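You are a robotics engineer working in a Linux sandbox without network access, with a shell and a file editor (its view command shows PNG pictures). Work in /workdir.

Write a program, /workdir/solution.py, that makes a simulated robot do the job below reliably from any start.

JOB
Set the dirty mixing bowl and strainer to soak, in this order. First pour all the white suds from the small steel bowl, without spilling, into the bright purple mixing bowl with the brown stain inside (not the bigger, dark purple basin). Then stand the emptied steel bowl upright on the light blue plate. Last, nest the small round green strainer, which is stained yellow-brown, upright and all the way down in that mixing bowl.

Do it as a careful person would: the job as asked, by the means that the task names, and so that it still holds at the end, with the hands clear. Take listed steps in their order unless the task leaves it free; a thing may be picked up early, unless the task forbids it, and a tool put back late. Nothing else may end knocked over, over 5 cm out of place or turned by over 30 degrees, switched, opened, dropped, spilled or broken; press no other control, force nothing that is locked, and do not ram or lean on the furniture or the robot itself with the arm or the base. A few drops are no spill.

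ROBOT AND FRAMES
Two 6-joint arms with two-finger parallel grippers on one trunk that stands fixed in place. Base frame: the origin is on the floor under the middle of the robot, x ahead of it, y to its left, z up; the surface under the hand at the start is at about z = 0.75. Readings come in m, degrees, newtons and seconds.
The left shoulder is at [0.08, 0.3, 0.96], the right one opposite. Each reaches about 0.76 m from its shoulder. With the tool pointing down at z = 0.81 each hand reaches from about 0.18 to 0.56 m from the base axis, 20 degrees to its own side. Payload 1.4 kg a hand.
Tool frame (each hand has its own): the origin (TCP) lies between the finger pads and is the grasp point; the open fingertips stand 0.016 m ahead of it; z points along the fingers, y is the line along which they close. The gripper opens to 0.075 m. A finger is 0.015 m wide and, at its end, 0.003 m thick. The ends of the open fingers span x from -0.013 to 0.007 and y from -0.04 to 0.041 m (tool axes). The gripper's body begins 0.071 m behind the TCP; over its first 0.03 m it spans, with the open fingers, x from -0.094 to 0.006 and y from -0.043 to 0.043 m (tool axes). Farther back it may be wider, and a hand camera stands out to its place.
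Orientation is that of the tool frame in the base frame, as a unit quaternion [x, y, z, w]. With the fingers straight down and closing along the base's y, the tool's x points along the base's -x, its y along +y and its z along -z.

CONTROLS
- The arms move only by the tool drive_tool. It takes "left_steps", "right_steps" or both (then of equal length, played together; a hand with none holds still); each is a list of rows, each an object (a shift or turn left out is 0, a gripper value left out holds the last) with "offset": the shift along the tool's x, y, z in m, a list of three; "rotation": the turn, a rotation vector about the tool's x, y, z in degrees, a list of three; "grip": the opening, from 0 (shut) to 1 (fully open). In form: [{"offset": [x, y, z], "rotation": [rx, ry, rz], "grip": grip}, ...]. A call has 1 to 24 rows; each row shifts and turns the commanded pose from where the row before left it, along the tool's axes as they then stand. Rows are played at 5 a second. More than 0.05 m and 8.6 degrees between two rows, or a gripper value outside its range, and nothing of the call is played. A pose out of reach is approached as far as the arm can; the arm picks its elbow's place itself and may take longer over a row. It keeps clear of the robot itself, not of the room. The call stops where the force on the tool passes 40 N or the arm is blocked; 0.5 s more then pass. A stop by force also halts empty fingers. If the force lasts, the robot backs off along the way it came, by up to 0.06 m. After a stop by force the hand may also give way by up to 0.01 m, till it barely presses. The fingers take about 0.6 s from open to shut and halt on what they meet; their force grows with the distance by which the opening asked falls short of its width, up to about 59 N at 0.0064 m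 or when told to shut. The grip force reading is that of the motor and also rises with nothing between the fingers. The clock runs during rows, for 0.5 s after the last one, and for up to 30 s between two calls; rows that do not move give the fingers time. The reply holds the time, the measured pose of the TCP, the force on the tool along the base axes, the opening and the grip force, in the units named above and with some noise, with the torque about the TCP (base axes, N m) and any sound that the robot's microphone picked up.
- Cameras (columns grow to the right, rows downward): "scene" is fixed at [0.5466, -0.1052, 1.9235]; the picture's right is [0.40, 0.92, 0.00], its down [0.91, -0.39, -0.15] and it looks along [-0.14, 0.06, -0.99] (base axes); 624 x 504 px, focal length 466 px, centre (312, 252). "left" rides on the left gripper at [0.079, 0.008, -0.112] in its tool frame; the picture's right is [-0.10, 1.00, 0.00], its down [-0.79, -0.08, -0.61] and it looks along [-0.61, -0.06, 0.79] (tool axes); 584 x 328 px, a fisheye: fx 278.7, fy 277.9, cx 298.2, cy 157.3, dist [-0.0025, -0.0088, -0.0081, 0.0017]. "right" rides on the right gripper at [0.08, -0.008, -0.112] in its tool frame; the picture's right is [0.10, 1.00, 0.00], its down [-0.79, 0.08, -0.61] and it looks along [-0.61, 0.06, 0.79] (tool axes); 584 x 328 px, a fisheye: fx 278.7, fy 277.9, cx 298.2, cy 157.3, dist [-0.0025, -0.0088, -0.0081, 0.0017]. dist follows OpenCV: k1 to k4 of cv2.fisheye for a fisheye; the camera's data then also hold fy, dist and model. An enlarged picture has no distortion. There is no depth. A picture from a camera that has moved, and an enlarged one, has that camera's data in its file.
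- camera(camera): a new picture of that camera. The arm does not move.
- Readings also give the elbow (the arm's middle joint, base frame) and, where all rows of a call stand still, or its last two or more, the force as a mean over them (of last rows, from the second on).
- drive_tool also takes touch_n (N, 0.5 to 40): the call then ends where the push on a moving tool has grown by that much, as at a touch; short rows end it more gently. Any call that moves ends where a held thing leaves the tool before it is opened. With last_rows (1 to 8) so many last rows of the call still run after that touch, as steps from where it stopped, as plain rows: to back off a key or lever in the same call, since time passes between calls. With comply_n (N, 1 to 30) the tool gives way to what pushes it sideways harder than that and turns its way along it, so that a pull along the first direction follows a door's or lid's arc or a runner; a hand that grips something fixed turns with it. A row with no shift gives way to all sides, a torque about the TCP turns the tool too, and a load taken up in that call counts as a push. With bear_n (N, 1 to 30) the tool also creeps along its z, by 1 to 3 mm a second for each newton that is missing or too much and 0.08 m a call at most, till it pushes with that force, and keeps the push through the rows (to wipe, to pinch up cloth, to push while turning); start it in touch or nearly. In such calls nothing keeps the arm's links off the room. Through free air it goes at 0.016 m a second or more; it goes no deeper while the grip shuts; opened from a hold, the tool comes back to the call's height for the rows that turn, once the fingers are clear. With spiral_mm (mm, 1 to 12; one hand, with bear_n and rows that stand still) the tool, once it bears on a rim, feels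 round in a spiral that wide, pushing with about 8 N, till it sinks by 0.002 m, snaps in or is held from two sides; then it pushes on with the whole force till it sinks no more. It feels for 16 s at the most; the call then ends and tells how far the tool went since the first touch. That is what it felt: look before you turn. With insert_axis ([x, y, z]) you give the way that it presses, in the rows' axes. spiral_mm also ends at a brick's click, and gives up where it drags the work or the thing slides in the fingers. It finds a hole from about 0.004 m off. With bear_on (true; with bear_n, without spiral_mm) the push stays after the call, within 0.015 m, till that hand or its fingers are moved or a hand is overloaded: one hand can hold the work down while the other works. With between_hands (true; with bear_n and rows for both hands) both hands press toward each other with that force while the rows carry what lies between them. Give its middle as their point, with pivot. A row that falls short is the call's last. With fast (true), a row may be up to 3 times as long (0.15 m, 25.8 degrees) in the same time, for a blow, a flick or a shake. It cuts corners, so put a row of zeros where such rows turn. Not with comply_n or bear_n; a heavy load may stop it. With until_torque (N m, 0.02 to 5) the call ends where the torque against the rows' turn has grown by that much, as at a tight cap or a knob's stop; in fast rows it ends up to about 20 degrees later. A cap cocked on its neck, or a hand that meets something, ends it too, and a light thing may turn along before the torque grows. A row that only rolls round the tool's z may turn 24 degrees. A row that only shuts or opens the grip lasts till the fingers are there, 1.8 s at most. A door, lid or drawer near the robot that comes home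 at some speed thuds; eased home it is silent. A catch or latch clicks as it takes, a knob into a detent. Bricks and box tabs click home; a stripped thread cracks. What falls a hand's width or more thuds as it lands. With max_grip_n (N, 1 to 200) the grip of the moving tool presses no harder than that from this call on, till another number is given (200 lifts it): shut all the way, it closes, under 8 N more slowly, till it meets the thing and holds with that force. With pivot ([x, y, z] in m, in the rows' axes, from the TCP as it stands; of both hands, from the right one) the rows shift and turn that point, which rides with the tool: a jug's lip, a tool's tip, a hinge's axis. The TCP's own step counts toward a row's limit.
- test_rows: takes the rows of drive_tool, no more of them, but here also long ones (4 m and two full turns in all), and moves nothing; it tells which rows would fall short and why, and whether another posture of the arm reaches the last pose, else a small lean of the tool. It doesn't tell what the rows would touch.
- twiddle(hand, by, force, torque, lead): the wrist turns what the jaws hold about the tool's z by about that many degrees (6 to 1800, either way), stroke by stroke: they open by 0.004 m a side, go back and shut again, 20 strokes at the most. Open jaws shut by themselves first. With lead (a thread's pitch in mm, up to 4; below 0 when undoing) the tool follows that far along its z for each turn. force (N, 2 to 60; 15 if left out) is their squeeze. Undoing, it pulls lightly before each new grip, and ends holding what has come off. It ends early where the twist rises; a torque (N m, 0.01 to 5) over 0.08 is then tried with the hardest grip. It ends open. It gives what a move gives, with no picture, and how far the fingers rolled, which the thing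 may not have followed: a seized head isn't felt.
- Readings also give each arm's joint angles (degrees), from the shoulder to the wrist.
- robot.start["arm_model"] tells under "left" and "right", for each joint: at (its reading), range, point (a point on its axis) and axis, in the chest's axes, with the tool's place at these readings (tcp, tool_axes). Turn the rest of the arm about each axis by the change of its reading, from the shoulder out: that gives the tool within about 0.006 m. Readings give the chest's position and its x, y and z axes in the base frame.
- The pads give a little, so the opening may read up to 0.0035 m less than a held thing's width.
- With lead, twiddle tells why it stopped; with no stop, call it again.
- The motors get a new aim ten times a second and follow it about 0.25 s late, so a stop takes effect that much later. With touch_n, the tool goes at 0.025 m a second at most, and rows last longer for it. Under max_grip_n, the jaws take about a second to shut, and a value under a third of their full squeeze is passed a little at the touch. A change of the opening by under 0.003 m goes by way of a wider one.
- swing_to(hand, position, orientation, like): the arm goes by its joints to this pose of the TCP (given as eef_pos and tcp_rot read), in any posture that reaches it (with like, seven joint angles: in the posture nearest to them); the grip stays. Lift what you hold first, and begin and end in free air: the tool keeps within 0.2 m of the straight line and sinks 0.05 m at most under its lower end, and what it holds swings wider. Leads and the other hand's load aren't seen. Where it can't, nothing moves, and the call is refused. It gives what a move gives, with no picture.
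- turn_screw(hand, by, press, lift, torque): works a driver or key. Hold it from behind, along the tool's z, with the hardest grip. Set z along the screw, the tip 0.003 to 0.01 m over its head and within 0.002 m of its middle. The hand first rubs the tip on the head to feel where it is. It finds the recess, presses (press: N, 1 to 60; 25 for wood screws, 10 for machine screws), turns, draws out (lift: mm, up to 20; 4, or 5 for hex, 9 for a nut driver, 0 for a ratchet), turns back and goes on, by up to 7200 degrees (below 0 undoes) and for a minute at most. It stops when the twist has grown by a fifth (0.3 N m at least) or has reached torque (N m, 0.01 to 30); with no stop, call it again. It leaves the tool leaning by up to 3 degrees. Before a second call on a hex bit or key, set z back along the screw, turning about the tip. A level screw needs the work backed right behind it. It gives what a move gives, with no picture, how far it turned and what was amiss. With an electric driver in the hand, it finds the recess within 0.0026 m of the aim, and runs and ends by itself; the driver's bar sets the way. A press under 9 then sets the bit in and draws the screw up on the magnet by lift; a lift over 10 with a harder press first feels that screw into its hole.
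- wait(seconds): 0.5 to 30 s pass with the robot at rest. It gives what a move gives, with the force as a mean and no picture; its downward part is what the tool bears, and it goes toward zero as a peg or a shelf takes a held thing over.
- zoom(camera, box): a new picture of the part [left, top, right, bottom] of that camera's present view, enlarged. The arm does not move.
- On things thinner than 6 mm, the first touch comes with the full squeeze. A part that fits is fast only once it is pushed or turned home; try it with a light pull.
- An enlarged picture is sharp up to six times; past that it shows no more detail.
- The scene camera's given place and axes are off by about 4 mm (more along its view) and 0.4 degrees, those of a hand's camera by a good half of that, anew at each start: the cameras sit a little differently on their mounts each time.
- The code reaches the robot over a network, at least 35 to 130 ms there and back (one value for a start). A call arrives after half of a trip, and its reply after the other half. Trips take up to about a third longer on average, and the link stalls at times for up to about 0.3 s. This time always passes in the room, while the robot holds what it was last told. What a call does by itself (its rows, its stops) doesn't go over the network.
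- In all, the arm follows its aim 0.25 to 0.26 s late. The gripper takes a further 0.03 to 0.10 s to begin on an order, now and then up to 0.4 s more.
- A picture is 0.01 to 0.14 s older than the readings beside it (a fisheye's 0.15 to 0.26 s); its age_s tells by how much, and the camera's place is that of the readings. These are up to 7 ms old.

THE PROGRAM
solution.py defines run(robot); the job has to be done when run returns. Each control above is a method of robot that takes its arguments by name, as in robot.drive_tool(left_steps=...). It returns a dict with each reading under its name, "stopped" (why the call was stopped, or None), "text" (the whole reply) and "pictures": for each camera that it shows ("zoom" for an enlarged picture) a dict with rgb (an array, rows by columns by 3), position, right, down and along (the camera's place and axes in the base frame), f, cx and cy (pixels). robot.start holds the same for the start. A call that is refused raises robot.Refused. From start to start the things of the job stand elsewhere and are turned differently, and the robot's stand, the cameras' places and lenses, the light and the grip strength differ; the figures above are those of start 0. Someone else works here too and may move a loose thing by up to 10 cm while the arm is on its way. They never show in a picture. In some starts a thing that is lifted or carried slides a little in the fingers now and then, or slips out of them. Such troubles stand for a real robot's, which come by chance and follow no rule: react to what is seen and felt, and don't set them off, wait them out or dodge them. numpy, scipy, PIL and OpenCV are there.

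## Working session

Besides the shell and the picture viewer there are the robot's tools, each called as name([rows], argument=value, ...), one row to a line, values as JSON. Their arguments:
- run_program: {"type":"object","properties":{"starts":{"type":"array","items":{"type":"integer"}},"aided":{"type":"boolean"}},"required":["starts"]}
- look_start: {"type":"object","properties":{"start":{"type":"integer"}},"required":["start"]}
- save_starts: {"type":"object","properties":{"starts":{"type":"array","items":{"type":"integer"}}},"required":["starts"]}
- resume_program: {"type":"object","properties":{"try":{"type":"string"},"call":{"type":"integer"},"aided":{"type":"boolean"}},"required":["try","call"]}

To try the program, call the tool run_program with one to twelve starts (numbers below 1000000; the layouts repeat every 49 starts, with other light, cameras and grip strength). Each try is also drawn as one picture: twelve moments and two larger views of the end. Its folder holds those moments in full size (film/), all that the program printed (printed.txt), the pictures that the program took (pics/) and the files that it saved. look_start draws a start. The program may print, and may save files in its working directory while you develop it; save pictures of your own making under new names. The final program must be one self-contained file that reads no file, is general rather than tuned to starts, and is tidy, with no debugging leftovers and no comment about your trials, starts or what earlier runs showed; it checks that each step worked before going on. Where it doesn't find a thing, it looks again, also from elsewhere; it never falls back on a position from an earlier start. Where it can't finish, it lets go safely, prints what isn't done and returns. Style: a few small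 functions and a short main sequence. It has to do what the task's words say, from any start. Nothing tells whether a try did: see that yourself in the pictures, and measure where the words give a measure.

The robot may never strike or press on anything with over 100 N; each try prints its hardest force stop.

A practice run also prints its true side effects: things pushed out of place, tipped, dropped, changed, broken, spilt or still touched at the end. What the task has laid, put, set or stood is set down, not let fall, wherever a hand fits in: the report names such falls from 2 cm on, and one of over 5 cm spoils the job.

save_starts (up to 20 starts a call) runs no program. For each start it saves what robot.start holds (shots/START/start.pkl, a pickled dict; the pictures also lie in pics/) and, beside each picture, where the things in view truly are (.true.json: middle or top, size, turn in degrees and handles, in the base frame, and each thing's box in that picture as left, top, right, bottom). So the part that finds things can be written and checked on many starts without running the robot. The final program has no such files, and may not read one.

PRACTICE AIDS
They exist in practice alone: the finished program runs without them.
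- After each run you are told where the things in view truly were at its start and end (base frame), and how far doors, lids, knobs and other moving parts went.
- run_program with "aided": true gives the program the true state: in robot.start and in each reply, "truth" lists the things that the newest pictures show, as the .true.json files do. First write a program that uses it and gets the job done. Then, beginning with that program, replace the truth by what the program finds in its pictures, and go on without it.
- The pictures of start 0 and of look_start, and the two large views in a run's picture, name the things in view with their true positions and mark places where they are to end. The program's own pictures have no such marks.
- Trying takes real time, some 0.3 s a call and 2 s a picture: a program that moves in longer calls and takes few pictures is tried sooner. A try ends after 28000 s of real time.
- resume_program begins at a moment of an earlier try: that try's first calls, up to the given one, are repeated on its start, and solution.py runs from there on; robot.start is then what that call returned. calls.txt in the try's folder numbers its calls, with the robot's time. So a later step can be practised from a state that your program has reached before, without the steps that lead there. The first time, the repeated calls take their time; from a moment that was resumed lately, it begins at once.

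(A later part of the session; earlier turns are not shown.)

```bash
cd /workdir && cut -c1-220 runs/015_start37/trace.txt | grep -v search | sed -n 6,62p; echo; cut -c1-220 runs/015_start30/trace.txt | grep -v search | sed -n 6,125p | grep -v "pour_suds/bring\|back_off"
```

```text
 12   19.1 pour_suds/take l n=19 p=[0.51  0.089 0.857] q=[-17  54  57  60 -34  45] g=0.0449 F=7 lag=[-1 -3 -3]/[0 1 0] 
 14   19.1     #3 sight steel bowl 0.82 d=[  2. -20.  -2.] dn=[-8.  4.] n=[-8.  4.] tcp r=89 z=59
 14   19.1     calibrated left [ 4.7  1.2 -7.1] n=[-0.1  0.5] dz=-2
 15   22.9 pour_suds/take/pinch/move l n=9 p=[0.496 0.055 0.805] q=[-21  50  77  34 -34  40] g=0.0449 F=7 lag=[ 1 -4  8]/[ 0 -1  0] 
 16   24.3 pour_suds/take/pinch/move l n=4 p=[0.5   0.052 0.818] q=[-21  48  77  34 -34  40] g=0.0449 F=6 lag=[ 1 -2  6]/[ 0 -1  0] 
 17   25.5 pour_suds/take/pinch/move l n=3 p=[0.499 0.053 0.816] q=[-21  48  77  34 -34  40] g=0.0449 F=8 lag=[ 1 -1  6]/[ 0 -1  0] 
 18   25.5     #4 sight steel bowl 0.74 d=[-1. -2.  1.] dn=[-1.  0.] n=[-1.  1.] tcp r=59 z=13
 18   25.5     calibrated left [ 4.6  1.4 -8.7] n=[-0.6  0.4] dz=-1
 19   27.8 pour_suds/take/pinch/move l n=7 p=[0.503 0.03  0.804] q=[-24  50  78  27 -34  38] g=0.0449 F=3 lag=[-3  0 -8]/[1 1 0] 
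 20   29.2 pour_suds/take/pinch/move l n=4 p=[0.497 0.031 0.789] q=[-24  51  79  26 -33  37] g=0.0449 F=5 lag=[-1  0 -7]/[0 1 0] 
 21   29.2     #5 sight steel bowl 0.72 d=[-4. -1. -1.] dn=[-0.  0.] n=[-1.  1.] tcp r=48 z=-15
 22   30.7 pour_suds/take/pinch/shut l n=2 p=[0.496 0.031 0.786] q=[-24  52  79  27 -33  37] g=0.0058 F=6 lag=[ 0  0 -4]/[0 0 0] steel=[0.454, 0.031, 0.774]/1 
 24   32.6 pour_suds/take/rise l n=6 p=[0.514 0.024 0.816] q=[-24  54  68  36 -33  37] g=0.0058 F=10 lag=[ 0 -3  1]/[0 0 0] steel=[0.472, 0.024, 0.803]/1 
 25   32.6     #6 check_hold steel bowl 0.63 d=[-3. -3.  1.] dn=[1. 1.] n=[0. 1.] tcp r=49 z=-15
 27   35.6 pour_suds/take/rise l n=11 p=[0.514 0.024 0.9  ] q=[-24  51  53  55 -33  37] g=0.0058 F=4 lag=[ 0 -3 12]/[-1 -1  0] steel=[0.47, 0.023, 0.886]/2 
 28   35.6     #7 check_hold steel bowl 0.64 d=[-2. -1. -1.] dn=[0. 0.] n=[1. 1.] tcp r=51 z=-14
 30   41.4 pour_suds/bring_to_pour l n=24 p=[0.411 0.32  0.926] q=[ 13  18  97  62 -35  74] g=0.0058 F=4 lag=[-1 -2  7]/[-1 -1  0] steel=[0.372, 0.293, 0.919]/0 
 31   43.0 pour_suds/bring_to_pour l n=5 p=[0.382 0.34  0.914] q=[ 18  14 105  61 -35  78] g=0.0058 F=4 lag=[-1 -2  6]/[-1 -1  0] steel=[0.345, 0.311, 0.909]/1 
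 32   43.0     #8 check_hold steel bowl 0.67 d=[0. 1. 1.] dn=[ 1. -0.] n=[0. 0.] tcp r=51 z=-14
 33   43.0     #9 line_up steel bowl 0.42 d=[16. -3. -0.] dn=[-0.  0.] n=[0. 0.] tcp r=16 z=0
 35   46.1 pour_suds/bring_to_pour l n=5 p=[0.382 0.343 0.914] q=[ 18  13 106  60 -35  78] g=0.0058 F=3 lag=[-1 -2  5]/[-1  0  1] steel=[0.345, 0.314, 0.908]/2 
 36   46.1     #10 check_hold steel bowl 0.68 d=[ 0.  0. -0.] dn=[-0. -0.] n=[-1. -0.] tcp r=50 z=-14
 38   52.6 pour_suds l n=24 p=[0.371 0.315 0.96 ] q=[ -9  -8 121  43   9  57] g=0.0055 F=4 lag=[1 0 4]/[ 0 -1  0] steel=[0.336, 0.311, 0.92]/44 
 39   54.2 pour_suds l n=5 p=[0.369 0.309 0.962] q=[-13  -9 122  42  15  55] g=0.0055 F=3 lag=[1 0 4]/[ 0 -1  0] steel=[0.336, 0.309, 0.92]/49 
 40   59.2 pour_suds l n=22 p=[0.33  0.241 0.964] q=[-47  18 119  63  68   9] g=0.0052 F=3 lag=[ 2 -2  4]/[ 1  0 -1] steel=[0.326, 0.275, 0.934]/102 
 42   61.8     #12 check_hold steel bowl 0.64 d=[-0. -4. -1.] dn=[0. 0.] n=[-19. -53.] tcp r=51 z=-13
 43   66.5 pour_suds l n=20 p=[0.384 0.342 0.919] q=[ 17  13 105  60 -33  77] g=0.0052 F=5 lag=[2 0 1]/[-1  0  0] steel=[0.347, 0.313, 0.912]/2 
 44   66.5 ## white 0.7833333333333333 stain 0.0
 47   72.8 stand_on_plate/set_down/travel l n=18 p=[0.07  0.572 0.854] q=[ 99  10 124  49 -33  84] g=0.0052 F=4 lag=[ 3 -1 -1]/[ 0 -1  0] steel=[0.12, 0.505, 0.849]/0 
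 48   72.8     #15 check_hold steel bowl 0.74 d=[-0.  0. -0.] dn=[-0. -0.] n=[1. 0.] tcp r=51 z=-13
 49   72.8     #16 line_up steel bowl 0.70 d=[ -3. -13.  -1.] dn=[1. 0.] n=[1. 0.] tcp r=13 z=1
 49   72.8     #15 sight plate 0.20 d=[-11.   6.  -6.] dn=[3. 0.] n=[3. 0.] tcp r=18 z=91
 50   76.4 stand_on_plate/set_down/move l n=8 p=[0.052 0.576 0.818] q=[102  16 126  42 -32  87] g=0.0052 F=1 lag=[ 0 -2 -2]/[0 0 0] steel=[0.104, 0.508, 0.813]/1 
 51   77.6 stand_on_plate/set_down/move l n=3 p=[0.048 0.575 0.815] q=[102  16 127  41 -31  87] g=0.0052 F=1 lag=[ 0 -2  0]/[0 0 0] steel=[0.101, 0.507, 0.809]/2 
 52   77.6     #17 check_hold steel bowl 0.73 d=[1. 4. 1.] dn=[-0. -0.] n=[ 4. -0.] tcp r=50 z=-14
 52   77.6     #17 sight plate 0.15 d=[-7.  7. -7.] dn=[ 3. -1.] n=[ 3. -1.] tcp r=8 z=51
 53   79.5 stand_on_plate/set_down/move l n=5 p=[0.048 0.576 0.801] q=[103  17 130  33 -31  83] g=0.0052 F=1 lag=[ 2 -3 -2]/[-1 -1  1] steel=[0.104, 0.509, 0.793]/3 
 54   80.9 stand_on_plate/set_down/move l n=3 p=[0.049 0.573 0.798] q=[103  17 131  32 -31  82] g=0.0052 F=3 lag=[ 4 -2 -1]/[-1 -1  0] steel=[0.106, 0.506, 0.79]/3 
 55   80.9 stand_on_plate/set_down/check_hold camera steel=[0.106, 0.507, 0.79]/3
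 55   80.9     #18 check_hold steel bowl 0.70 d=[ 0. -1. -1.] dn=[-1.  1.] n=[ 4. -1.] tcp r=50 z=-14
 55   80.9     #18 sight plate 0.08 d=[-1. -2.  3.] dn=[0. 0.] n=[0. 0.] tcp r=9 z=22
 55   80.9 ## Mishap: the hand does not see the plate where it should be
 57   84.8 back_off/rise l n=14 p=[0.051 0.571 0.92 ] q=[102   4 115  63 -32  81] g=0.0052 F=5 lag=[0 1 6]/[1 0 0] steel=[0.105, 0.506, 0.913]/2 
 58   85.9 back_off l n=3 p=[0.049 0.572 0.924] q=[104   4 115  64 -34  84] g=0.0052 F=2 lag=[1 1 1]/[ 0 -1  0] steel=[0.105, 0.507, 0.918]/1 
 61   88.7 stand_on_plate/set_down/travel l n=5 p=[0.069 0.575 0.859] q=[101  10 124  48 -35  82] g=0.0052 F=2 lag=[ 4 -2 -3]/[-1 -1  0] steel=[0.121, 0.508, 0.854]/1 
 62   88.7     #20 check_hold steel bowl 0.73 d=[-1. -0.  0.] dn=[0. 0.] n=[-0. -0.] tcp r=50 z=-14
 63   88.7     #21 line_up steel bowl 0.71 d=[ -4. -14.  -0.] dn=[ 1. -0.] n=[-1.  0.] tcp r=15 z=0
 63   88.7     #20 sight plate 0.21 d=[-11.   5.  -4.] dn=[ 3. -0.] n=[ 3. -0.] tcp r=20 z=95
 64   92.8 stand_on_plate/set_down/move l n=9 p=[0.052 0.573 0.818] q=[103  15 128  40 -32  84] g=0.0052 F=1 lag=[-1 -2 -3]/[0 0 0] steel=[0.107, 0.505, 0.813]/1 
 65   94.0 stand_on_plate/set_down/move l n=3 p=[0.046 0.572 0.816] q=[103  15 128  40 -31  85] g=0.0052 F=2 lag=[-1 -1 -1]/[0 0 0] steel=[0.101, 0.505, 0.811]/2 
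 66   94.0     #22 check_hold steel bowl 0.70 d=[1. 2. 1.] dn=[ 0. -0.] n=[3. 0.] tcp r=49 z=-15
 66   94.0     #22 sight plate 0.16 d=[-8.  7. -6.] dn=[ 3. -1.] n=[ 3. -1.] tcp r=7 z=52
 67   95.9 stand_on_plate/set_down/move l n=5 p=[0.046 0.577 0.801] q=[103  17 130  34 -31  83] g=0.0052 F=2 lag=[ 1 -3 -3]/[-1  0  1] steel=[0.102, 0.51, 0.794]/3 
 68   97.1 stand_on_plate/set_down/move l n=3 p=[0.047 0.574 0.798] q=[103  17 131  33 -31  81] g=0.0052 F=2 lag=[ 3 -2 -2]/[-1  0  0] steel=[0.103, 0.507, 0.792]/2 
 69   97.1     #23 check_hold steel bowl 0.70 d=[-0. -2. -1.] dn=[-0.  1.] n=[ 3. -1.] tcp r=50 z=-14
 69   97.1     #23 sight plate 0.08 d=[ 1. -0.  3.] dn=[-0.  0.] n=[-0.  0.] tcp r=9 z=24
 69   97.1 ## Mishap: the hand does not see the plate where it should be

 12   17.6 pour_suds/take r n=15 p=[ 0.388 -0.189  0.846] q=[ 32  12 129  23 -42  92] g=0.045 F=4 lag=[3 1 1]/[ 0 -1  0] 
 14   17.6     #3 sight steel bowl 0.90 d=[8. 3. 4.] dn=[-1.  1.] n=[-1.  1.] tcp r=80 z=46
 14   17.6     calibrated right [0.7 1.  0.2] n=[0. 0.] dz=0
 15   21.2 pour_suds/take/pinch/move r n=8 p=[ 0.415 -0.196  0.815] q=[ 29  20 130  11 -43  88] g=0.045 F=2 lag=[-1 -2 -3]/[0 0 0] 
 16   22.5 pour_suds/take/pinch/move r n=3 p=[ 0.41  -0.199  0.81 ] q=[ 29  20 130  11 -43  88] g=0.045 F=2 lag=[-1 -2 -3]/[0 1 0] 
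 17   22.5     #4 sight steel bowl 0.81 d=[-0. -1. -1.] dn=[ 0. -0.] n=[ 0. -0.] tcp r=58 z=11
 17   22.5     calibrated right [0.7 0.7 0.4] n=[ 0.3 -0.2] dz=0
 18   24.7 pour_suds/take/pinch/move r n=7 p=[ 0.425 -0.22   0.784] q=[ 24  25 131   2 -41  83] g=0.045 F=2 lag=[ 2  1 -2]/[1 0 0] 
 19   25.9 pour_suds/take/pinch/move r n=3 p=[ 0.427 -0.218  0.784] q=[ 24  25 131   2 -40  82] g=0.045 F=3 lag=[ 3  3 -1]/[0 0 0] 
 20   27.1 pour_suds/take/pinch/move r n=3 p=[ 0.43  -0.216  0.785] q=[ 24  26 130   2 -40  82] g=0.045 F=3 lag=[ 2  2 -1]/[0 0 0] 
 21   27.1     #5 sight steel bowl 0.46 d=[ 2. -3. -2.] dn=[-2.  0.] n=[-1. -0.] tcp r=44 z=-12
 22   28.4 pour_suds/take/pinch/move r n=3 p=[ 0.433 -0.217  0.784] q=[ 24  26 131  -1 -41  82] g=0.045 F=2 lag=[-1 -1 -3]/[0 0 0] 
 23   29.6 pour_suds/take/pinch/move r n=3 p=[ 0.431 -0.219  0.782] q=[ 24  26 131  -2 -41  82] g=0.045 F=2 lag=[-2 -2 -2]/[0 0 0] 
 24   29.6     #6 sight steel bowl 0.41 d=[ 0. -2. -0.] dn=[-1.  1.] n=[-2.  1.] tcp r=44 z=-15
 24   29.6 ## Mishap: the hand does not see the steel bowl where it should be
 31   37.9 pour_suds/survey/park/travel r n=14 p=[ 0.271 -0.302  1.076] q=[ -1 -58 132  42   1   0] g=0.045 F=3 lag=[-2  0 -3]/[0 0 0] 
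 34   40.4 pour_suds/take/open r n=2 p=[ 0.271 -0.302  1.076] q=[ -1 -58 132  42   1   0] g=0.045 F=3 lag=[-2  0 -3]/[0 0 0] 
 35   44.0 pour_suds/take r n=15 p=[ 0.382 -0.189  0.845] q=[ 33  12 130  23 -43  93] g=0.045 F=4 lag=[ 3  1 -1]/[ 0 -1  0] 
 37   44.0     #9 sight steel bowl 0.89 d=[6. 1. 2.] dn=[-0. -0.] n=[-0. -0.] tcp r=84 z=44
 37   44.0     calibrated right [0.9 0.7 0.5] n=[-0.1 -0.1] dz=1
 38   47.5 pour_suds/take/pinch/move r n=8 p=[ 0.411 -0.198  0.813] q=[ 29  20 130  11 -43  89] g=0.045 F=2 lag=[ 1  1 -2]/[0 0 0] 
 39   48.6 pour_suds/take/pinch/move r n=3 p=[ 0.41  -0.198  0.811] q=[ 29  20 131  10 -42  88] g=0.045 F=3 lag=[-1  0 -2]/[0 1 0] 
 40   48.6     #10 sight steel bowl 0.81 d=[ 3. -1. -2.] dn=[1. 0.] n=[0. 0.] tcp r=59 z=12
 40   48.6     calibrated right [0.9 0.6 0.6] n=[0.4 0.1] dz=-0
 41   50.8 pour_suds/take/pinch/move r n=7 p=[ 0.426 -0.218  0.785] q=[ 24  25 130   3 -41  82] g=0.045 F=4 lag=[ 2  1 -2]/[0 0 0] 
 42   52.0 pour_suds/take/pinch/move r n=3 p=[ 0.432 -0.216  0.787] q=[ 24  26 130   2 -40  82] g=0.045 F=3 lag=[-1  0 -4]/[0 1 0] 
 43   53.1 pour_suds/take/pinch/move r n=3 p=[ 0.429 -0.216  0.785] q=[ 24  26 130   2 -40  82] g=0.045 F=2 lag=[-1 -1 -3]/[0 0 0] 
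 44   53.1     #11 sight steel bowl 0.45 d=[ 4. -4. -2.] dn=[-1.  0.] n=[-1.  0.] tcp r=47 z=-12
 45   54.5 pour_suds/take/pinch/move r n=3 p=[ 0.434 -0.219  0.783] q=[ 24  26 131  -1 -41  81] g=0.045 F=2 lag=[-1 -3 -4]/[0 0 0] 
 46   54.5     #12 sight steel bowl 0.44 d=[ 3. -3.  1.] dn=[-1.  1.] n=[-3.  1.] tcp r=46 z=-14
 47   55.8 pour_suds/take/pinch/move r n=3 p=[ 0.435 -0.224  0.782] q=[ 23  27 132  -4 -42  81] g=0.045 F=3 lag=[ 0 -3 -3]/[0 0 0] 
 48   56.9 pour_suds/take/pinch/shut r n=2 p=[ 0.434 -0.226  0.781] q=[ 23  27 132  -5 -42  80] g=0.006 F=2 lag=[ 1 -1 -1]/[0 0 0] steel=[0.468, -0.2, 0.774]/2 
 50   58.7 pour_suds/take/rise r n=6 p=[ 0.425 -0.23   0.802] q=[ 23  22 131   4 -42  80] g=0.006 F=4 lag=[10  3 12]/[ 1 -3  0] steel=[0.458, -0.205, 0.793]/2 
 51   58.7     #13 check_hold steel bowl 0.44 d=[-2.  8. -2.] dn=[ 4. -5.] n=[-6.  4.] tcp r=49 z=-8
 53   61.9 pour_suds/take/rise r n=11 p=[ 0.422 -0.232  0.896] q=[ 23   7 123  27 -42  80] g=0.006 F=4 lag=[ 9  3 13]/[ 1 -3  0] steel=[0.454, -0.206, 0.887]/2 
 54   61.9     #14 check_hold steel bowl 0.43 d=[-1.  2. -1.] dn=[1. 0.] n=[-6.  4.] tcp r=50 z=-6
 58   70.1     #15 check_hold steel bowl 0.46 d=[-1. -0.  0.] dn=[0. 1.] n=[-2.  0.] tcp r=51 z=-6
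 59   70.1     #16 line_up steel bowl 0.41 d=[  9. -17.  -0.] dn=[-1.  1.] n=[-2.  1.] tcp r=19 z=0
 62   72.8     #17 check_hold steel bowl 0.43 d=[-1.  1. -0.] dn=[-1. -0.] n=[1. 1.] tcp r=52 z=-6
 64   79.3 pour_suds r n=24 p=[ 0.525 -0.018  0.969] q=[ 37  33  75  31 -10 -37] g=0.0057 F=6 lag=[ 3  3 14]/[ 1 -2  0] steel=[0.499, -0.015, 0.931]/48 
 65   81.3 pour_suds r n=7 p=[ 0.519 -0.011  0.974] q=[ 41  31  79  26 -19 -40] g=0.0055 F=5 lag=[ 1  2 13]/[ 1 -2  0] steel=[0.497, -0.011, 0.933]/56 
 66   86.3 pour_suds r n=22 p=[0.455 0.039 0.989] q=[ 60  39 101 -38 -64 -85] g=0.0055 F=1 lag=[-2  1 -3]/[0 0 0] steel=[0.466, 0.02, 0.949]/108 
 67   88.8 pour_suds wait steel=[0.465, 0.02, 0.949]/108
 68   88.8     #19 check_hold steel bowl 0.43 d=[-4.  3. -2.] dn=[ 0. -1.] n=[-44.  35.] tcp r=56 z=-3
 69   93.5 pour_suds r n=20 p=[ 0.543 -0.035  0.921] q=[ 22  51  49  53  29 -29] g=0.0055 F=7 lag=[ 1  2 -2]/[1 1 0] steel=[0.503, -0.021, 0.909]/10 
 71   96.3 suds_are_poured/survey/park/travel l n=11 p=[0.198 0.461 1.072] q=[ 50 -58 133  42   0   0] g=0.075 F=2 lag=[-1 -1 -5]/[-1  1  0] 
 72   96.3 ## white 0.5833333333333334 stain 0.0
 74   99.7 rests_on/survey/park/travel l n=11 p=[0.268 0.301 1.067] q=[  1 -58 133  43   0  -1] g=0.075 F=2 lag=[ 0 -2 -1]/[ 0  0 -1] 
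 77  103.2 stand_on_plate/hand_over/travel r n=11 p=[ 0.449 -0.055  0.96 ] q=[30 17 95 31  0 19] g=0.0055 F=4 lag=[2 2 8]/[ 1 -1  0] steel=[0.432, -0.019, 0.949]/10 
 78  103.2     #22 check_hold steel bowl 0.47 d=[ 2.  1. -1.] dn=[-1. -2.] n=[-0.  1.] tcp r=54 z=-3
 79  104.5 stand_on_plate/hand_over/open l n=2 p=[0.268 0.301 1.067] q=[  1 -58 133  43   0  -1] g=0.04 F=2 lag=[ 0 -1  0]/[0 0 0] steel=[0.431, -0.019, 0.949]/10 
 81  107.7 stand_on_plate/hand_over/travel l n=13 p=[0.408 0.062 1.005] q=[-32   7  97  39   3 -35] g=0.04 F=5 lag=[ 0 -2 -1]/[0 0 0] 
 82  107.7     #23 sight steel bowl 0.67 d=[ 30. -15.  30.] dn=[-9.  4.] n=[ 3. 10.] tcp r=95 z=30
 82  107.7     calibrated left [ 2.8 11.2  0.2] n=[0.2 0.6] dz=5
 83  109.8 stand_on_plate/hand_over/pinch/move l n=7 p=[0.417 0.031 0.993] q=[-32  12  95  35  -4 -41] g=0.04 F=6 lag=[ 2 -4  0]/[-1  0  0] 
 84  111.0 stand_on_plate/hand_over/pinch/move l n=3 p=[0.418 0.028 0.993] q=[-32  13  95  35  -4 -41] g=0.04 F=6 lag=[ 2 -3  1]/[-1  0  0] 
 85  111.0     #24 sight steel bowl 0.65 d=[ 4. -4. -1.] dn=[-1.  1.] n=[1. 2.] tcp r=60 z=15
 85  111.0     calibrated left [ 2.9 12.9 -0.5] n=[0.8 1.1] dz=3
 86  113.0 stand_on_plate/hand_over/pinch/move l n=7 p=[0.434 0.016 0.965] q=[-32  18  95  29  -6 -41] g=0.04 F=4 lag=[ 2 -2  0]/[-1  0  0] 
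 87  113.0     #25 sight steel bowl 0.60 d=[ 2. -4. -2.] dn=[-0.  0.] n=[1. 1.] tcp r=46 z=-12
 88  114.3 stand_on_plate/hand_over/pinch/move l n=3 p=[0.433 0.013 0.965] q=[-32  18  96  29  -6 -42] g=0.04 F=3 lag=[-1  0 -2]/[0 0 0] 
 89  115.5 stand_on_plate/hand_over/pinch/move l n=3 p=[0.432 0.015 0.961] q=[-32  17  96  29  -6 -42] g=0.04 F=4 lag=[-2  1  0]/[0 0 0] 
 90  115.5     #26 sight steel bowl 0.58 d=[ 0. -3.  1.] dn=[0. 1.] n=[2. 1.] tcp r=45 z=-17
 91  116.7 stand_on_plate/hand_over/pinch/move l n=3 p=[0.426 0.016 0.958] q=[-32  17  97  29  -6 -42] g=0.04 F=2 lag=[-1  0  6]/[0 0 0] 
 92  117.9 stand_on_plate/hand_over/pinch/move l n=3 p=[0.426 0.016 0.962] q=[-32  17  96  30  -6 -43] g=0.04 F=2 lag=[ 0 -2  7]/[-1 -1  0] 
 93  119.2 stand_on_plate/hand_over/pinch/shut l n=2 p=[0.426 0.014 0.964] q=[-32  17  96  30  -6 -41] g=0.0037 F=1 lag=[0 0 5]/[-1  0  1] steel=[0.43, -0.018, 0.949]/10 
 94  120.4 stand_on_plate/hand_over/open r n=2 p=[ 0.449 -0.055  0.96 ] q=[30 17 95 31  0 19] g=0.0295 F=3 lag=[3 2 8]/[ 1 -1  0] steel=[0.432, -0.019, 0.95]/11 
 95  122.7 stand_on_plate/hand_over r n=9 p=[ 0.415 -0.076  1.017] q=[30  6 95 39  0 19] g=0.0295 F=3 lag=[-1  1  6]/[0 0 0] 
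 97  125.8 stand_on_plate/hand_over/park/travel r n=12 p=[ 0.27  -0.299  1.076] q=[  0 -58 132  43   0   0] g=0.0295 F=5 lag=[-1 -1 -2]/[0 1 0] 
 98  125.8     #27 check_hold steel bowl 0.73 d=[-4. -5.  1.] dn=[0. 1.] n=[-0.  1.] tcp r=50 z=-15
100  129.8 stand_on_plate/set_down/travel l n=16 p=[0.532 0.367 0.88 ] q=[ 20  39  82  37 -42  25] g=0.0037 F=6 lag=[2 0 0]/[-1  0  0] steel=[0.521, 0.317, 0.873]/11 
101  129.8     #28 check_hold steel bowl 0.75 d=[-2. -5. -2.] dn=[ 1. -0.] n=[1. 1.] tcp r=52 z=-12
102  129.8     #29 line_up steel bowl 0.60 d=[24.  7.  0.] dn=[ 1. -0.] n=[1. 1.] tcp r=25 z=-1
102  129.8     #28 sight plate 0.07 d=[ 2. -2.  5.] dn=[-1.  1.] n=[-1.  1.] tcp r=25 z=82
102  129.8 ## Mishap: the hand does not see the plate where it should be
108  136.9 stand_on_plate/set_down/travel l n=5 p=[0.543 0.369 0.892] q=[ 20  41  75  43 -43  32] g=0.0037 F=2 lag=[ 1 -3 -2]/[-1  0 -1] steel=[0.528, 0.324, 0.883]/11 
109  136.9     #31 check_hold steel bowl 0.74 d=[-0. -0. -0.] dn=[ 0. -0.] n=[-1. -1.] tcp r=53 z=-12
110  136.9     #32 line_up steel bowl 0.58 d=[26.  9.  1.] dn=[1. 0.] n=[-1. -0.] tcp r=28 z=-1
110  136.9     #31 sight plate 0.07 d=[ 4. -6. 11.] dn=[-1.  2.] n=[-1.  2.] tcp r=32 z=86
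110  136.9 ## Mishap: the hand does not see the plate where it should be
115  144.0 rests_on/survey/park/travel r n=11 p=[ 0.194 -0.46   1.069] q=[-50 -58 133  43   0  -1] g=0.0295 F=2 lag=[0 0 1]/[0 0 0] 
118  146.4 stand_on_plate/set_down/travel l n=5 p=[0.544 0.369 0.889] q=[ 20  42  74  44 -44  33] g=0.0037 F=1 lag=[ 1 -4 -5]/[-1  0  0] steel=[0.529, 0.323, 0.882]/11 
119  146.4     #34 check_hold steel bowl 0.75 d=[-1. -1. -0.] dn=[0. 0.] n=[-1.  0.] tcp r=54 z=-11
120  146.4     #35 line_up steel bowl 0.59 d=[28.  9.  1.] dn=[0. 0.] n=[-2.  1.] tcp r=30 z=-1
120  146.4     #34 sight plate 0.08 d=[ 3. -5. 10.] dn=[-1.  2.] n=[-1.  2.] tcp r=32 z=85
120  146.4 ## Mishap: the hand does not see the plate where it should be
126  153.2 stand_on_plate/set_down/travel l n=5 p=[0.544 0.368 0.89 ] q=[ 19  43  73  46 -44  34] g=0.0037 F=2 lag=[-1 -1 -6]/[0 1 0] steel=[0.528, 0.323, 0.882]/11 
127  153.2     #37 check_hold steel bowl 0.76 d=[1. 1. 0.] dn=[-0. -0.] n=[-1. -0.] tcp r=53 z=-12
128  153.2     #38 line_up steel bowl 0.60 d=[27.  9.  0.] dn=[1. 0.] n=[-1.  1.] tcp r=28 z=-1
128  153.2     #37 sight plate 0.08 d=[ 1. -6. 10.] dn=[-0.  3.] n=[-0.  3.] tcp r=30 z=87
128  153.2 ## Mishap: the hand does not see the plate where it should be
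133  160.6 rests_on/survey/park/travel r n=11 p=[ 0.024 -0.505  1.07 ] q=[-100  -58  133   43    1    0] g=0.0295 F=2 lag=[-1  0  0]/[ 0  0 -1] 
136  162.8 stand_on_plate/set_down/travel l n=4 p=[0.544 0.37  0.889] q=[ 20  42  74  44 -44  33] g=0.0037 F=2 lag=[ 0 -1  1]/[0 0 0] steel=[0.528, 0.324, 0.88]/11 
137  162.8     #40 check_hold steel bowl 0.76 d=[ 0. -0. -0.] dn=[-0. -0.] n=[-1. -1.] tcp r=53 z=-12
138  162.8     #41 line_up steel bowl 0.58 d=[25.  9.  0.] dn=[1. 0.] n=[-1.  0.] tcp r=26 z=-1
138  162.8     #40 sight plate 0.07 d=[ 2. -4.  9.] dn=[-0.  2.] n=[-0.  2.] tcp r=29 z=85
138  162.8 ## Mishap: the hand does not see the plate where it should be
144  169.5 stand_on_plate/set_down/travel l n=5 p=[0.545 0.37  0.891] q=[ 20  42  73  45 -43  33] g=0.0037 F=3 lag=[ 0 -1 -4]/[-1  0  0] steel=[0.529, 0.323, 0.883]/11 
145  169.5     #43 check_hold steel bowl 0.74 d=[ 0. -0.  0.] dn=[0. 1.] n=[-1. -0.] tcp r=53 z=-12
146  169.5     #44 line_up steel bowl 0.57 d=[24.  8.  1.] dn=[ 1. -0.] n=[-1.  0.] tcp r=26 z=-2
146  169.5     #43 sight plate 0.07 d=[ 1. -7. 10.] dn=[-1.  2.] n=[-1.  2.] tcp r=30 z=87
146  169.5 ## Mishap: the hand does not see the plate where it should be
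```

```bash
cd /workdir && for s in 18 2 43 46 44; do echo == $s; cut -c1-250 runs/015_start$s/trace.txt | grep -v search | grep -A40 "nest_strainer/set_down/travel" | grep -v check_hold | sed -e 's/nest_strainer.set_down.//; s/ q=\[[^]]*\]//' | head -17; done; python3 tools/ov.py o 015_start30 4 5 6 13 19 22
```

```text
== 18
104  140.0 travel r n=12 p=[ 0.376 -0.123  0.982] g=0.0023 F=4 lag=[3 2 5]/[ 0 -2  0] str=[0.441, -0.075, 0.933]/1 
106  140.0     #34 line_up strainer 0.76 d=[  4. -11.  -0.] dn=[-0.  0.] n=[ 0. -1.] tcp r=12 z=0
106  140.0     #33 sight mixing bowl 0.27 d=[ 0. -1. -0.] dn=[-0.  0.] n=[-0.  0.] tcp r=13 z=130
107  144.0 move r n=11 p=[ 0.392 -0.128  0.931] g=0.0023 F=2 lag=[ 3  0 -1]/[ 0 -1  0] str=[0.455, -0.078, 0.884]/1 
108  145.4 move r n=4 p=[ 0.39  -0.131  0.924] g=0.0023 F=1 lag=[2 0 0]/[0 0 0] str=[0.453, -0.081, 0.875]/1 
109  145.4     #35 sight mixing bowl 0.26 d=[-1. -1. -2.] dn=[1. 0.] n=[1. 0.] tcp r=1 z=72
110  148.3 move r n=9 p=[ 0.39  -0.133  0.879] g=0.0023 F=4 lag=[2 2 0]/[1 0 0] str=[0.451, -0.082, 0.829]/2 
111  148.3     #36 sight mixing bowl 0.22 d=[-1. -1. -4.] dn=[-1.  0.] n=[-1.  0.] tcp r=2 z=27
112  150.3 move r n=5 p=[ 0.388 -0.131  0.861] g=0.0023 F=1 lag=[ 2  2 -1]/[ 0 -1  0] str=[0.452, -0.083, 0.813]/0 
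113  150.3     #37 sight mixing bowl 0.32 d=[-0.  0. -3.] dn=[-3.  0.] n=[-3.  0.] tcp r=2 z=10
114  152.1 move r n=4 p=[ 0.392 -0.128  0.853] g=0.0023 F=4 lag=[-1  1 -4]/[0 0 0] mix=[0.453, -0.081, 0.799]/0 str=[0.457, -0.079, 0.808]/3 
115  153.3 move r n=3 p=[ 0.392 -0.128  0.853] g=0.0023 F=5 lag=[-4 -1 -7]/[0 1 0] 
117  154.8 let_go/open r n=2 p=[ 0.393 -0.127  0.854] g=0.0088 F=3 lag=[-6 -2 -8]/[-1  2  0] mix=[0.452, -0.08, 0.799]/1 str=[0.454, -0.078, 0.806]/4 
118  157.2 let_go r n=9 p=[ 0.367 -0.132  0.886] g=0.0247 F=2 lag=[3 1 5]/[ 0 -1  0] mix=[0.439, -0.089, 0.799]/0 str=[0.439, -0.089, 0.797]/1 
120  159.3 rise r n=7 p=[ 0.367 -0.132  0.935] g=0.0247 F=2 lag=[2 1 6]/[ 0 -1  0] 
122  162.4 rests_on/survey/park/travel r n=12 p=[ 0.271 -0.299  1.077] g=0.0247 F=2 lag=[-2 -1 -4]/[0 0 0] 
123  162.4 ## Done.
== 2
105  134.8 travel l n=11 p=[0.465 0.053 0.975] g=0.0038 F=2 lag=[-1 -3  8]/[-1 -1 -1] str=[0.495, -0.019, 0.936]/1 
107  134.8     #35 line_up strainer 0.76 d=[ 8. -9. -0.] dn=[-1. -0.] n=[-0. -1.] tcp r=11 z=0
107  134.8     #34 sight mixing bowl 0.22 d=[ 0. -3. -5.] dn=[-0.  0.] n=[-0.  0.] tcp r=18 z=131
108  138.7 move l n=11 p=[0.455 0.04  0.925] g=0.0038 F=1 lag=[ 0 -4 -3]/[0 0 0] str=[0.483, -0.033, 0.888]/0 
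109  140.1 move l n=4 p=[0.455 0.037 0.914] g=0.0038 F=1 lag=[ 1 -3 -4]/[0 0 0] str=[0.482, -0.036, 0.876]/1 
110  140.1     #36 sight mixing bowl 0.22 d=[ 0. -4. -7.] dn=[-1.  0.] n=[-1.  0.] tcp r=2 z=73
111  142.7 move l n=9 p=[0.455 0.037 0.867] g=0.0038 F=2 lag=[ 1 -2 -4]/[0 0 0] str=[0.483, -0.035, 0.829]/1 
112  142.7     #37 sight mixing bowl 0.21 d=[-1. -4. -9.] dn=[0. 0.] n=[0. 0.] tcp r=1 z=27
113  144.7 move l n=5 p=[0.455 0.037 0.849] g=0.0038 F=1 lag=[ 0 -1 -4]/[0 0 0] str=[0.482, -0.034, 0.811]/1 
114  144.7     #38 sight mixing bowl 0.30 d=[ 1. -2. -7.] dn=[-1.  1.] n=[-1.  1.] tcp r=2 z=7
115  146.4 move l n=4 p=[0.458 0.036 0.843] g=0.0038 F=2 lag=[-3  1 -6]/[0 1 0] str=[0.486, -0.037, 0.806]/0 
116  147.7 move l n=3 p=[0.458 0.038 0.842] g=0.0038 F=3 lag=[-5  3 -7]/[1 1 0] mix=[0.483, -0.033, 0.799]/1 str=[0.485, -0.037, 0.807]/1 
118  149.5 let_go/open l n=2 p=[0.459 0.037 0.843] g=0.0078 F=1 lag=[-6  4 -8]/[1 1 0] mix=[0.482, -0.033, 0.8]/2 str=[0.484, -0.036, 0.805]/3 
119  151.9 let_go l n=9 p=[0.441 0.05  0.876] g=0.0248 F=3 lag=[1 1 6]/[ 0 -1  0] mix=[0.476, -0.022, 0.799]/0 str=[0.476, -0.021, 0.796]/0 
121  154.1 rise l n=8 p=[0.456 0.027 0.935] g=0.0248 F=9 lag=[ 1 -2 -3]/[1 0 0] 
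123  157.9 rests_on/survey/park/travel l n=16 p=[0.271 0.297 1.075] g=0.0248 F=4 lag=[ 0  1 -5]/[1 0 0] 
124  157.9 ## Done.
== 43
106  140.2 travel r n=11 p=[ 0.386 -0.101  0.972] g=0.0029 F=4 lag=[0 3 5]/[ 1 -1  1] str=[0.443, -0.041, 0.937]/1 
108  140.2     #35 line_up strainer 0.92 d=[11. 11. -0.] dn=[-1.  0.] n=[-1. -0.] tcp r=16 z=0
108  140.2     #34 sight mixing bowl 0.23 d=[-2.  2. -3.] dn=[ 1. -1.] n=[ 1. -1.] tcp r=19 z=134
109  144.6 move r n=12 p=[ 0.38  -0.081  0.917] g=0.0029 F=2 lag=[ 1  3 -3]/[0 0 0] str=[0.435, -0.02, 0.883]/0 
110  146.0 move r n=4 p=[ 0.379 -0.082  0.908] g=0.0029 F=2 lag=[ 2  2 -1]/[0 0 0] str=[0.434, -0.022, 0.872]/1 
111  146.0     #36 sight mixing bowl 0.24 d=[-0.  2. -4.] dn=[-0. -1.] n=[-0. -1.] tcp r=2 z=68
112  148.8 move r n=9 p=[ 0.381 -0.08   0.863] g=0.0029 F=2 lag=[ 1  1 -2]/[0 0 0] str=[0.437, -0.02, 0.829]/0 
113  148.8     #37 sight mixing bowl 0.20 d=[-1.  3. -3.] dn=[-1. -0.] n=[-1. -0.] tcp r=2 z=24
114  150.8 move r n=5 p=[ 0.381 -0.081  0.847] g=0.0029 F=2 lag=[1 1 0]/[0 0 0] str=[0.437, -0.021, 0.813]/1 
115  150.8     #38 sight mixing bowl 0.32 d=[-1.  3. -4.] dn=[-2. -0.] n=[-2. -0.] tcp r=1 z=9
116  152.6 move r n=4 p=[ 0.383 -0.08   0.84 ] g=0.0029 F=2 lag=[-1  0 -3]/[0 0 0] str=[0.44, -0.02, 0.808]/2 
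117  153.8 move r n=3 p=[ 0.383 -0.08   0.839] g=0.0029 F=2 lag=[-3  0 -6]/[-1  0  0] str=[0.441, -0.019, 0.807]/3 
119  155.2 let_go/open r n=2 p=[ 0.385 -0.077  0.84 ] g=0.0076 F=3 lag=[-5 -3 -6]/[-1  1  0] str=[0.44, -0.019, 0.802]/3 
120  157.6 let_go r n=9 p=[ 0.364 -0.087  0.874] g=0.0245 F=3 lag=[1 3 6]/[ 0 -1  0] mix=[0.429, -0.028, 0.799]/0 str=[0.429, -0.028, 0.796]/0 
122  159.7 rise r n=7 p=[ 0.377 -0.078  0.923] g=0.0245 F=2 lag=[1 1 7]/[ 0 -1  0] 
124  163.2 rests_on/survey/park/travel r n=14 p=[ 0.27  -0.3    1.078] g=0.0245 F=2 lag=[-2  1 -3]/[0 1 0] 
125  163.2 ## Done.
== 46
101  136.9 travel l n=11 p=[0.449 0.046 0.962] g=0.0041 F=6 lag=[-3 -4  7]/[-1 -1  0] str=[0.471, -0.033, 0.929]/0 
103  136.9     #34 line_up strainer 0.88 d=[  2. -13.   1.] dn=[-1.  0.] n=[-1. -0.] tcp r=13 z=-1
103  136.9     #33 sight mixing bowl 0.23 d=[ 2.  1. -2.] dn=[-0. -1.] n=[-0. -1.] tcp r=20 z=127
104  140.6 move l n=10 p=[0.428 0.039 0.915] g=0.0041 F=3 lag=[ 1 -3  2]/[ 0 -1  0] str=[0.447, -0.04, 0.882]/1 
105  141.8 move l n=3 p=[0.431 0.039 0.914] g=0.0041 F=3 lag=[ 2 -3 -2]/[0 0 0] str=[0.449, -0.04, 0.881]/1 
106  141.8     #35 sight mixing bowl 0.22 d=[ 1.  1. -3.] dn=[ 0. -0.] n=[ 0. -0.] tcp r=1 z=79
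107  144.9 move l n=10 p=[0.433 0.039 0.867] g=0.0041 F=2 lag=[ 1 -2 -5]/[0 0 0] str=[0.45, -0.042, 0.834]/1 
108  146.1 move l n=3 p=[0.431 0.04  0.861] g=0.0041 F=3 lag=[ 1 -2 -2]/[-1  0  0] str=[0.448, -0.041, 0.827]/2 
109  146.1     #36 sight mixing bowl 0.20 d=[ 0.  1. -2.] dn=[-0.  1.] n=[-0.  1.] tcp r=1 z=24
110  148.0 move l n=4 p=[0.43  0.039 0.849] g=0.0041 F=3 lag=[ 1 -1 -3]/[-1  0  0] str=[0.447, -0.042, 0.817]/1 
111  148.0     #37 sight mixing bowl 0.30 d=[ 2.  1. -1.] dn=[-3.  2.] n=[-3.  2.] tcp r=3 z=13
112  149.9 move l n=4 p=[0.434 0.038 0.838] g=0.0041 F=4 lag=[ 0  2 -4]/[-1  0  0] mix=[0.449, -0.04, 0.799]/1 str=[0.452, -0.045, 0.81]/3 
113  151.1 move l n=3 p=[0.434 0.039 0.837] g=0.0041 F=4 lag=[-1  3 -4]/[0 0 0] mix=[0.449, -0.039, 0.8]/1 str=[0.452, -0.044, 0.81]/3 
115  153.0 let_go/open l n=2 p=[0.434 0.038 0.838] g=0.0081 F=1 lag=[-1  5 -5]/[1 0 0] mix=[0.448, -0.039, 0.8]/2 str=[0.448, -0.042, 0.806]/1 
116  155.4 let_go l n=9 p=[0.419 0.053 0.873] g=0.0249 F=2 lag=[2 2 6]/[0 0 0] mix=[0.443, -0.028, 0.799]/0 str=[0.443, -0.028, 0.796]/0 
118  157.6 rise l n=7 p=[0.419 0.055 0.921] g=0.0249 F=2 lag=[2 0 8]/[-1 -1  0] 
120  161.3 rests_on/survey/park/travel l n=15 p=[0.272 0.301 1.078] g=0.0249 F=4 lag=[-3  1 -5]/[0 1 0] 
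== 44
116  157.3 travel l n=10 p=[0.417 0.123 0.969] g=0.0026 F=5 lag=[-4 -2  3]/[-1  0  0] str=[0.448, 0.044, 0.937]/1 
118  157.3     #36 line_up strainer 0.75 d=[  4. -16.  -0.] dn=[-1. -1.] n=[ 0. -1.] tcp r=16 z=0
118  157.3     #35 sight mixing bowl 0.20 d=[-1.  1. -2.] dn=[ 0. -0.] n=[ 0. -0.] tcp r=25 z=132
119  161.5 move l n=12 p=[0.392 0.108 0.911] g=0.0026 F=2 lag=[ 1 -2 -1]/[0 0 0] str=[0.421, 0.028, 0.879]/2 
120  162.8 move l n=3 p=[0.394 0.109 0.904] g=0.0026 F=4 lag=[ 4 -2  2]/[-1 -1  0] str=[0.422, 0.028, 0.87]/3 
121  162.8     #37 sight mixing bowl 0.22 d=[-0.  1. -3.] dn=[-0. -0.] n=[-0. -0.] tcp r=3 z=66
122  165.5 move l n=9 p=[0.401 0.106 0.866] g=0.0026 F=2 lag=[ 1  0 -4]/[0 0 0] str=[0.431, 0.025, 0.835]/1 
123  166.9 move l n=4 p=[0.397 0.11  0.859] g=0.0026 F=2 lag=[ 1  0 -3]/[0 0 0] str=[0.427, 0.028, 0.826]/2 
124  166.9     #38 sight mixing bowl 0.18 d=[-2.  1. -4.] dn=[-0.  0.] n=[-0.  0.] tcp r=3 z=22
125  168.9 move l n=5 p=[0.396 0.11  0.844] g=0.0026 F=1 lag=[-1  0 -3]/[0 0 0] str=[0.426, 0.029, 0.812]/1 
126  168.9     #39 sight mixing bowl 0.31 d=[-2.  1. -4.] dn=[-2.  0.] n=[-2.  0.] tcp r=1 z=8
127  170.7 move l n=4 p=[0.398 0.108 0.835] g=0.0026 F=3 lag=[-3  1 -6]/[0 1 0] str=[0.43, 0.027, 0.807]/2 
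128  171.9 move l n=3 p=[0.398 0.108 0.834] g=0.0026 F=3 lag=[-6  2 -8]/[1 2 0] mix=[0.427, 0.029, 0.799]/1 str=[0.431, 0.027, 0.806]/2 
130  173.4 let_go/open l n=2 p=[0.399 0.108 0.835] g=0.0073 F=3 lag=[-7  2 -8]/[1 2 0] mix=[0.427, 0.03, 0.8]/1 str=[0.429, 0.029, 0.803]/2 
131  175.8 let_go l n=9 p=[0.378 0.118 0.868] g=0.0252 F=3 lag=[1 0 4]/[0 0 0] mix=[0.419, 0.043, 0.799]/0 str=[0.419, 0.043, 0.796]/0 
133  177.9 rise l n=7 p=[0.377 0.118 0.919] g=0.0252 F=4 lag=[1 0 3]/[0 0 0] 
135  182.4 rests_on/survey/park/travel l n=19 p=[0.197 0.461 1.075] g=0.0252 F=3 lag=[-3 -1 -4]/[-1  1  0] 
```

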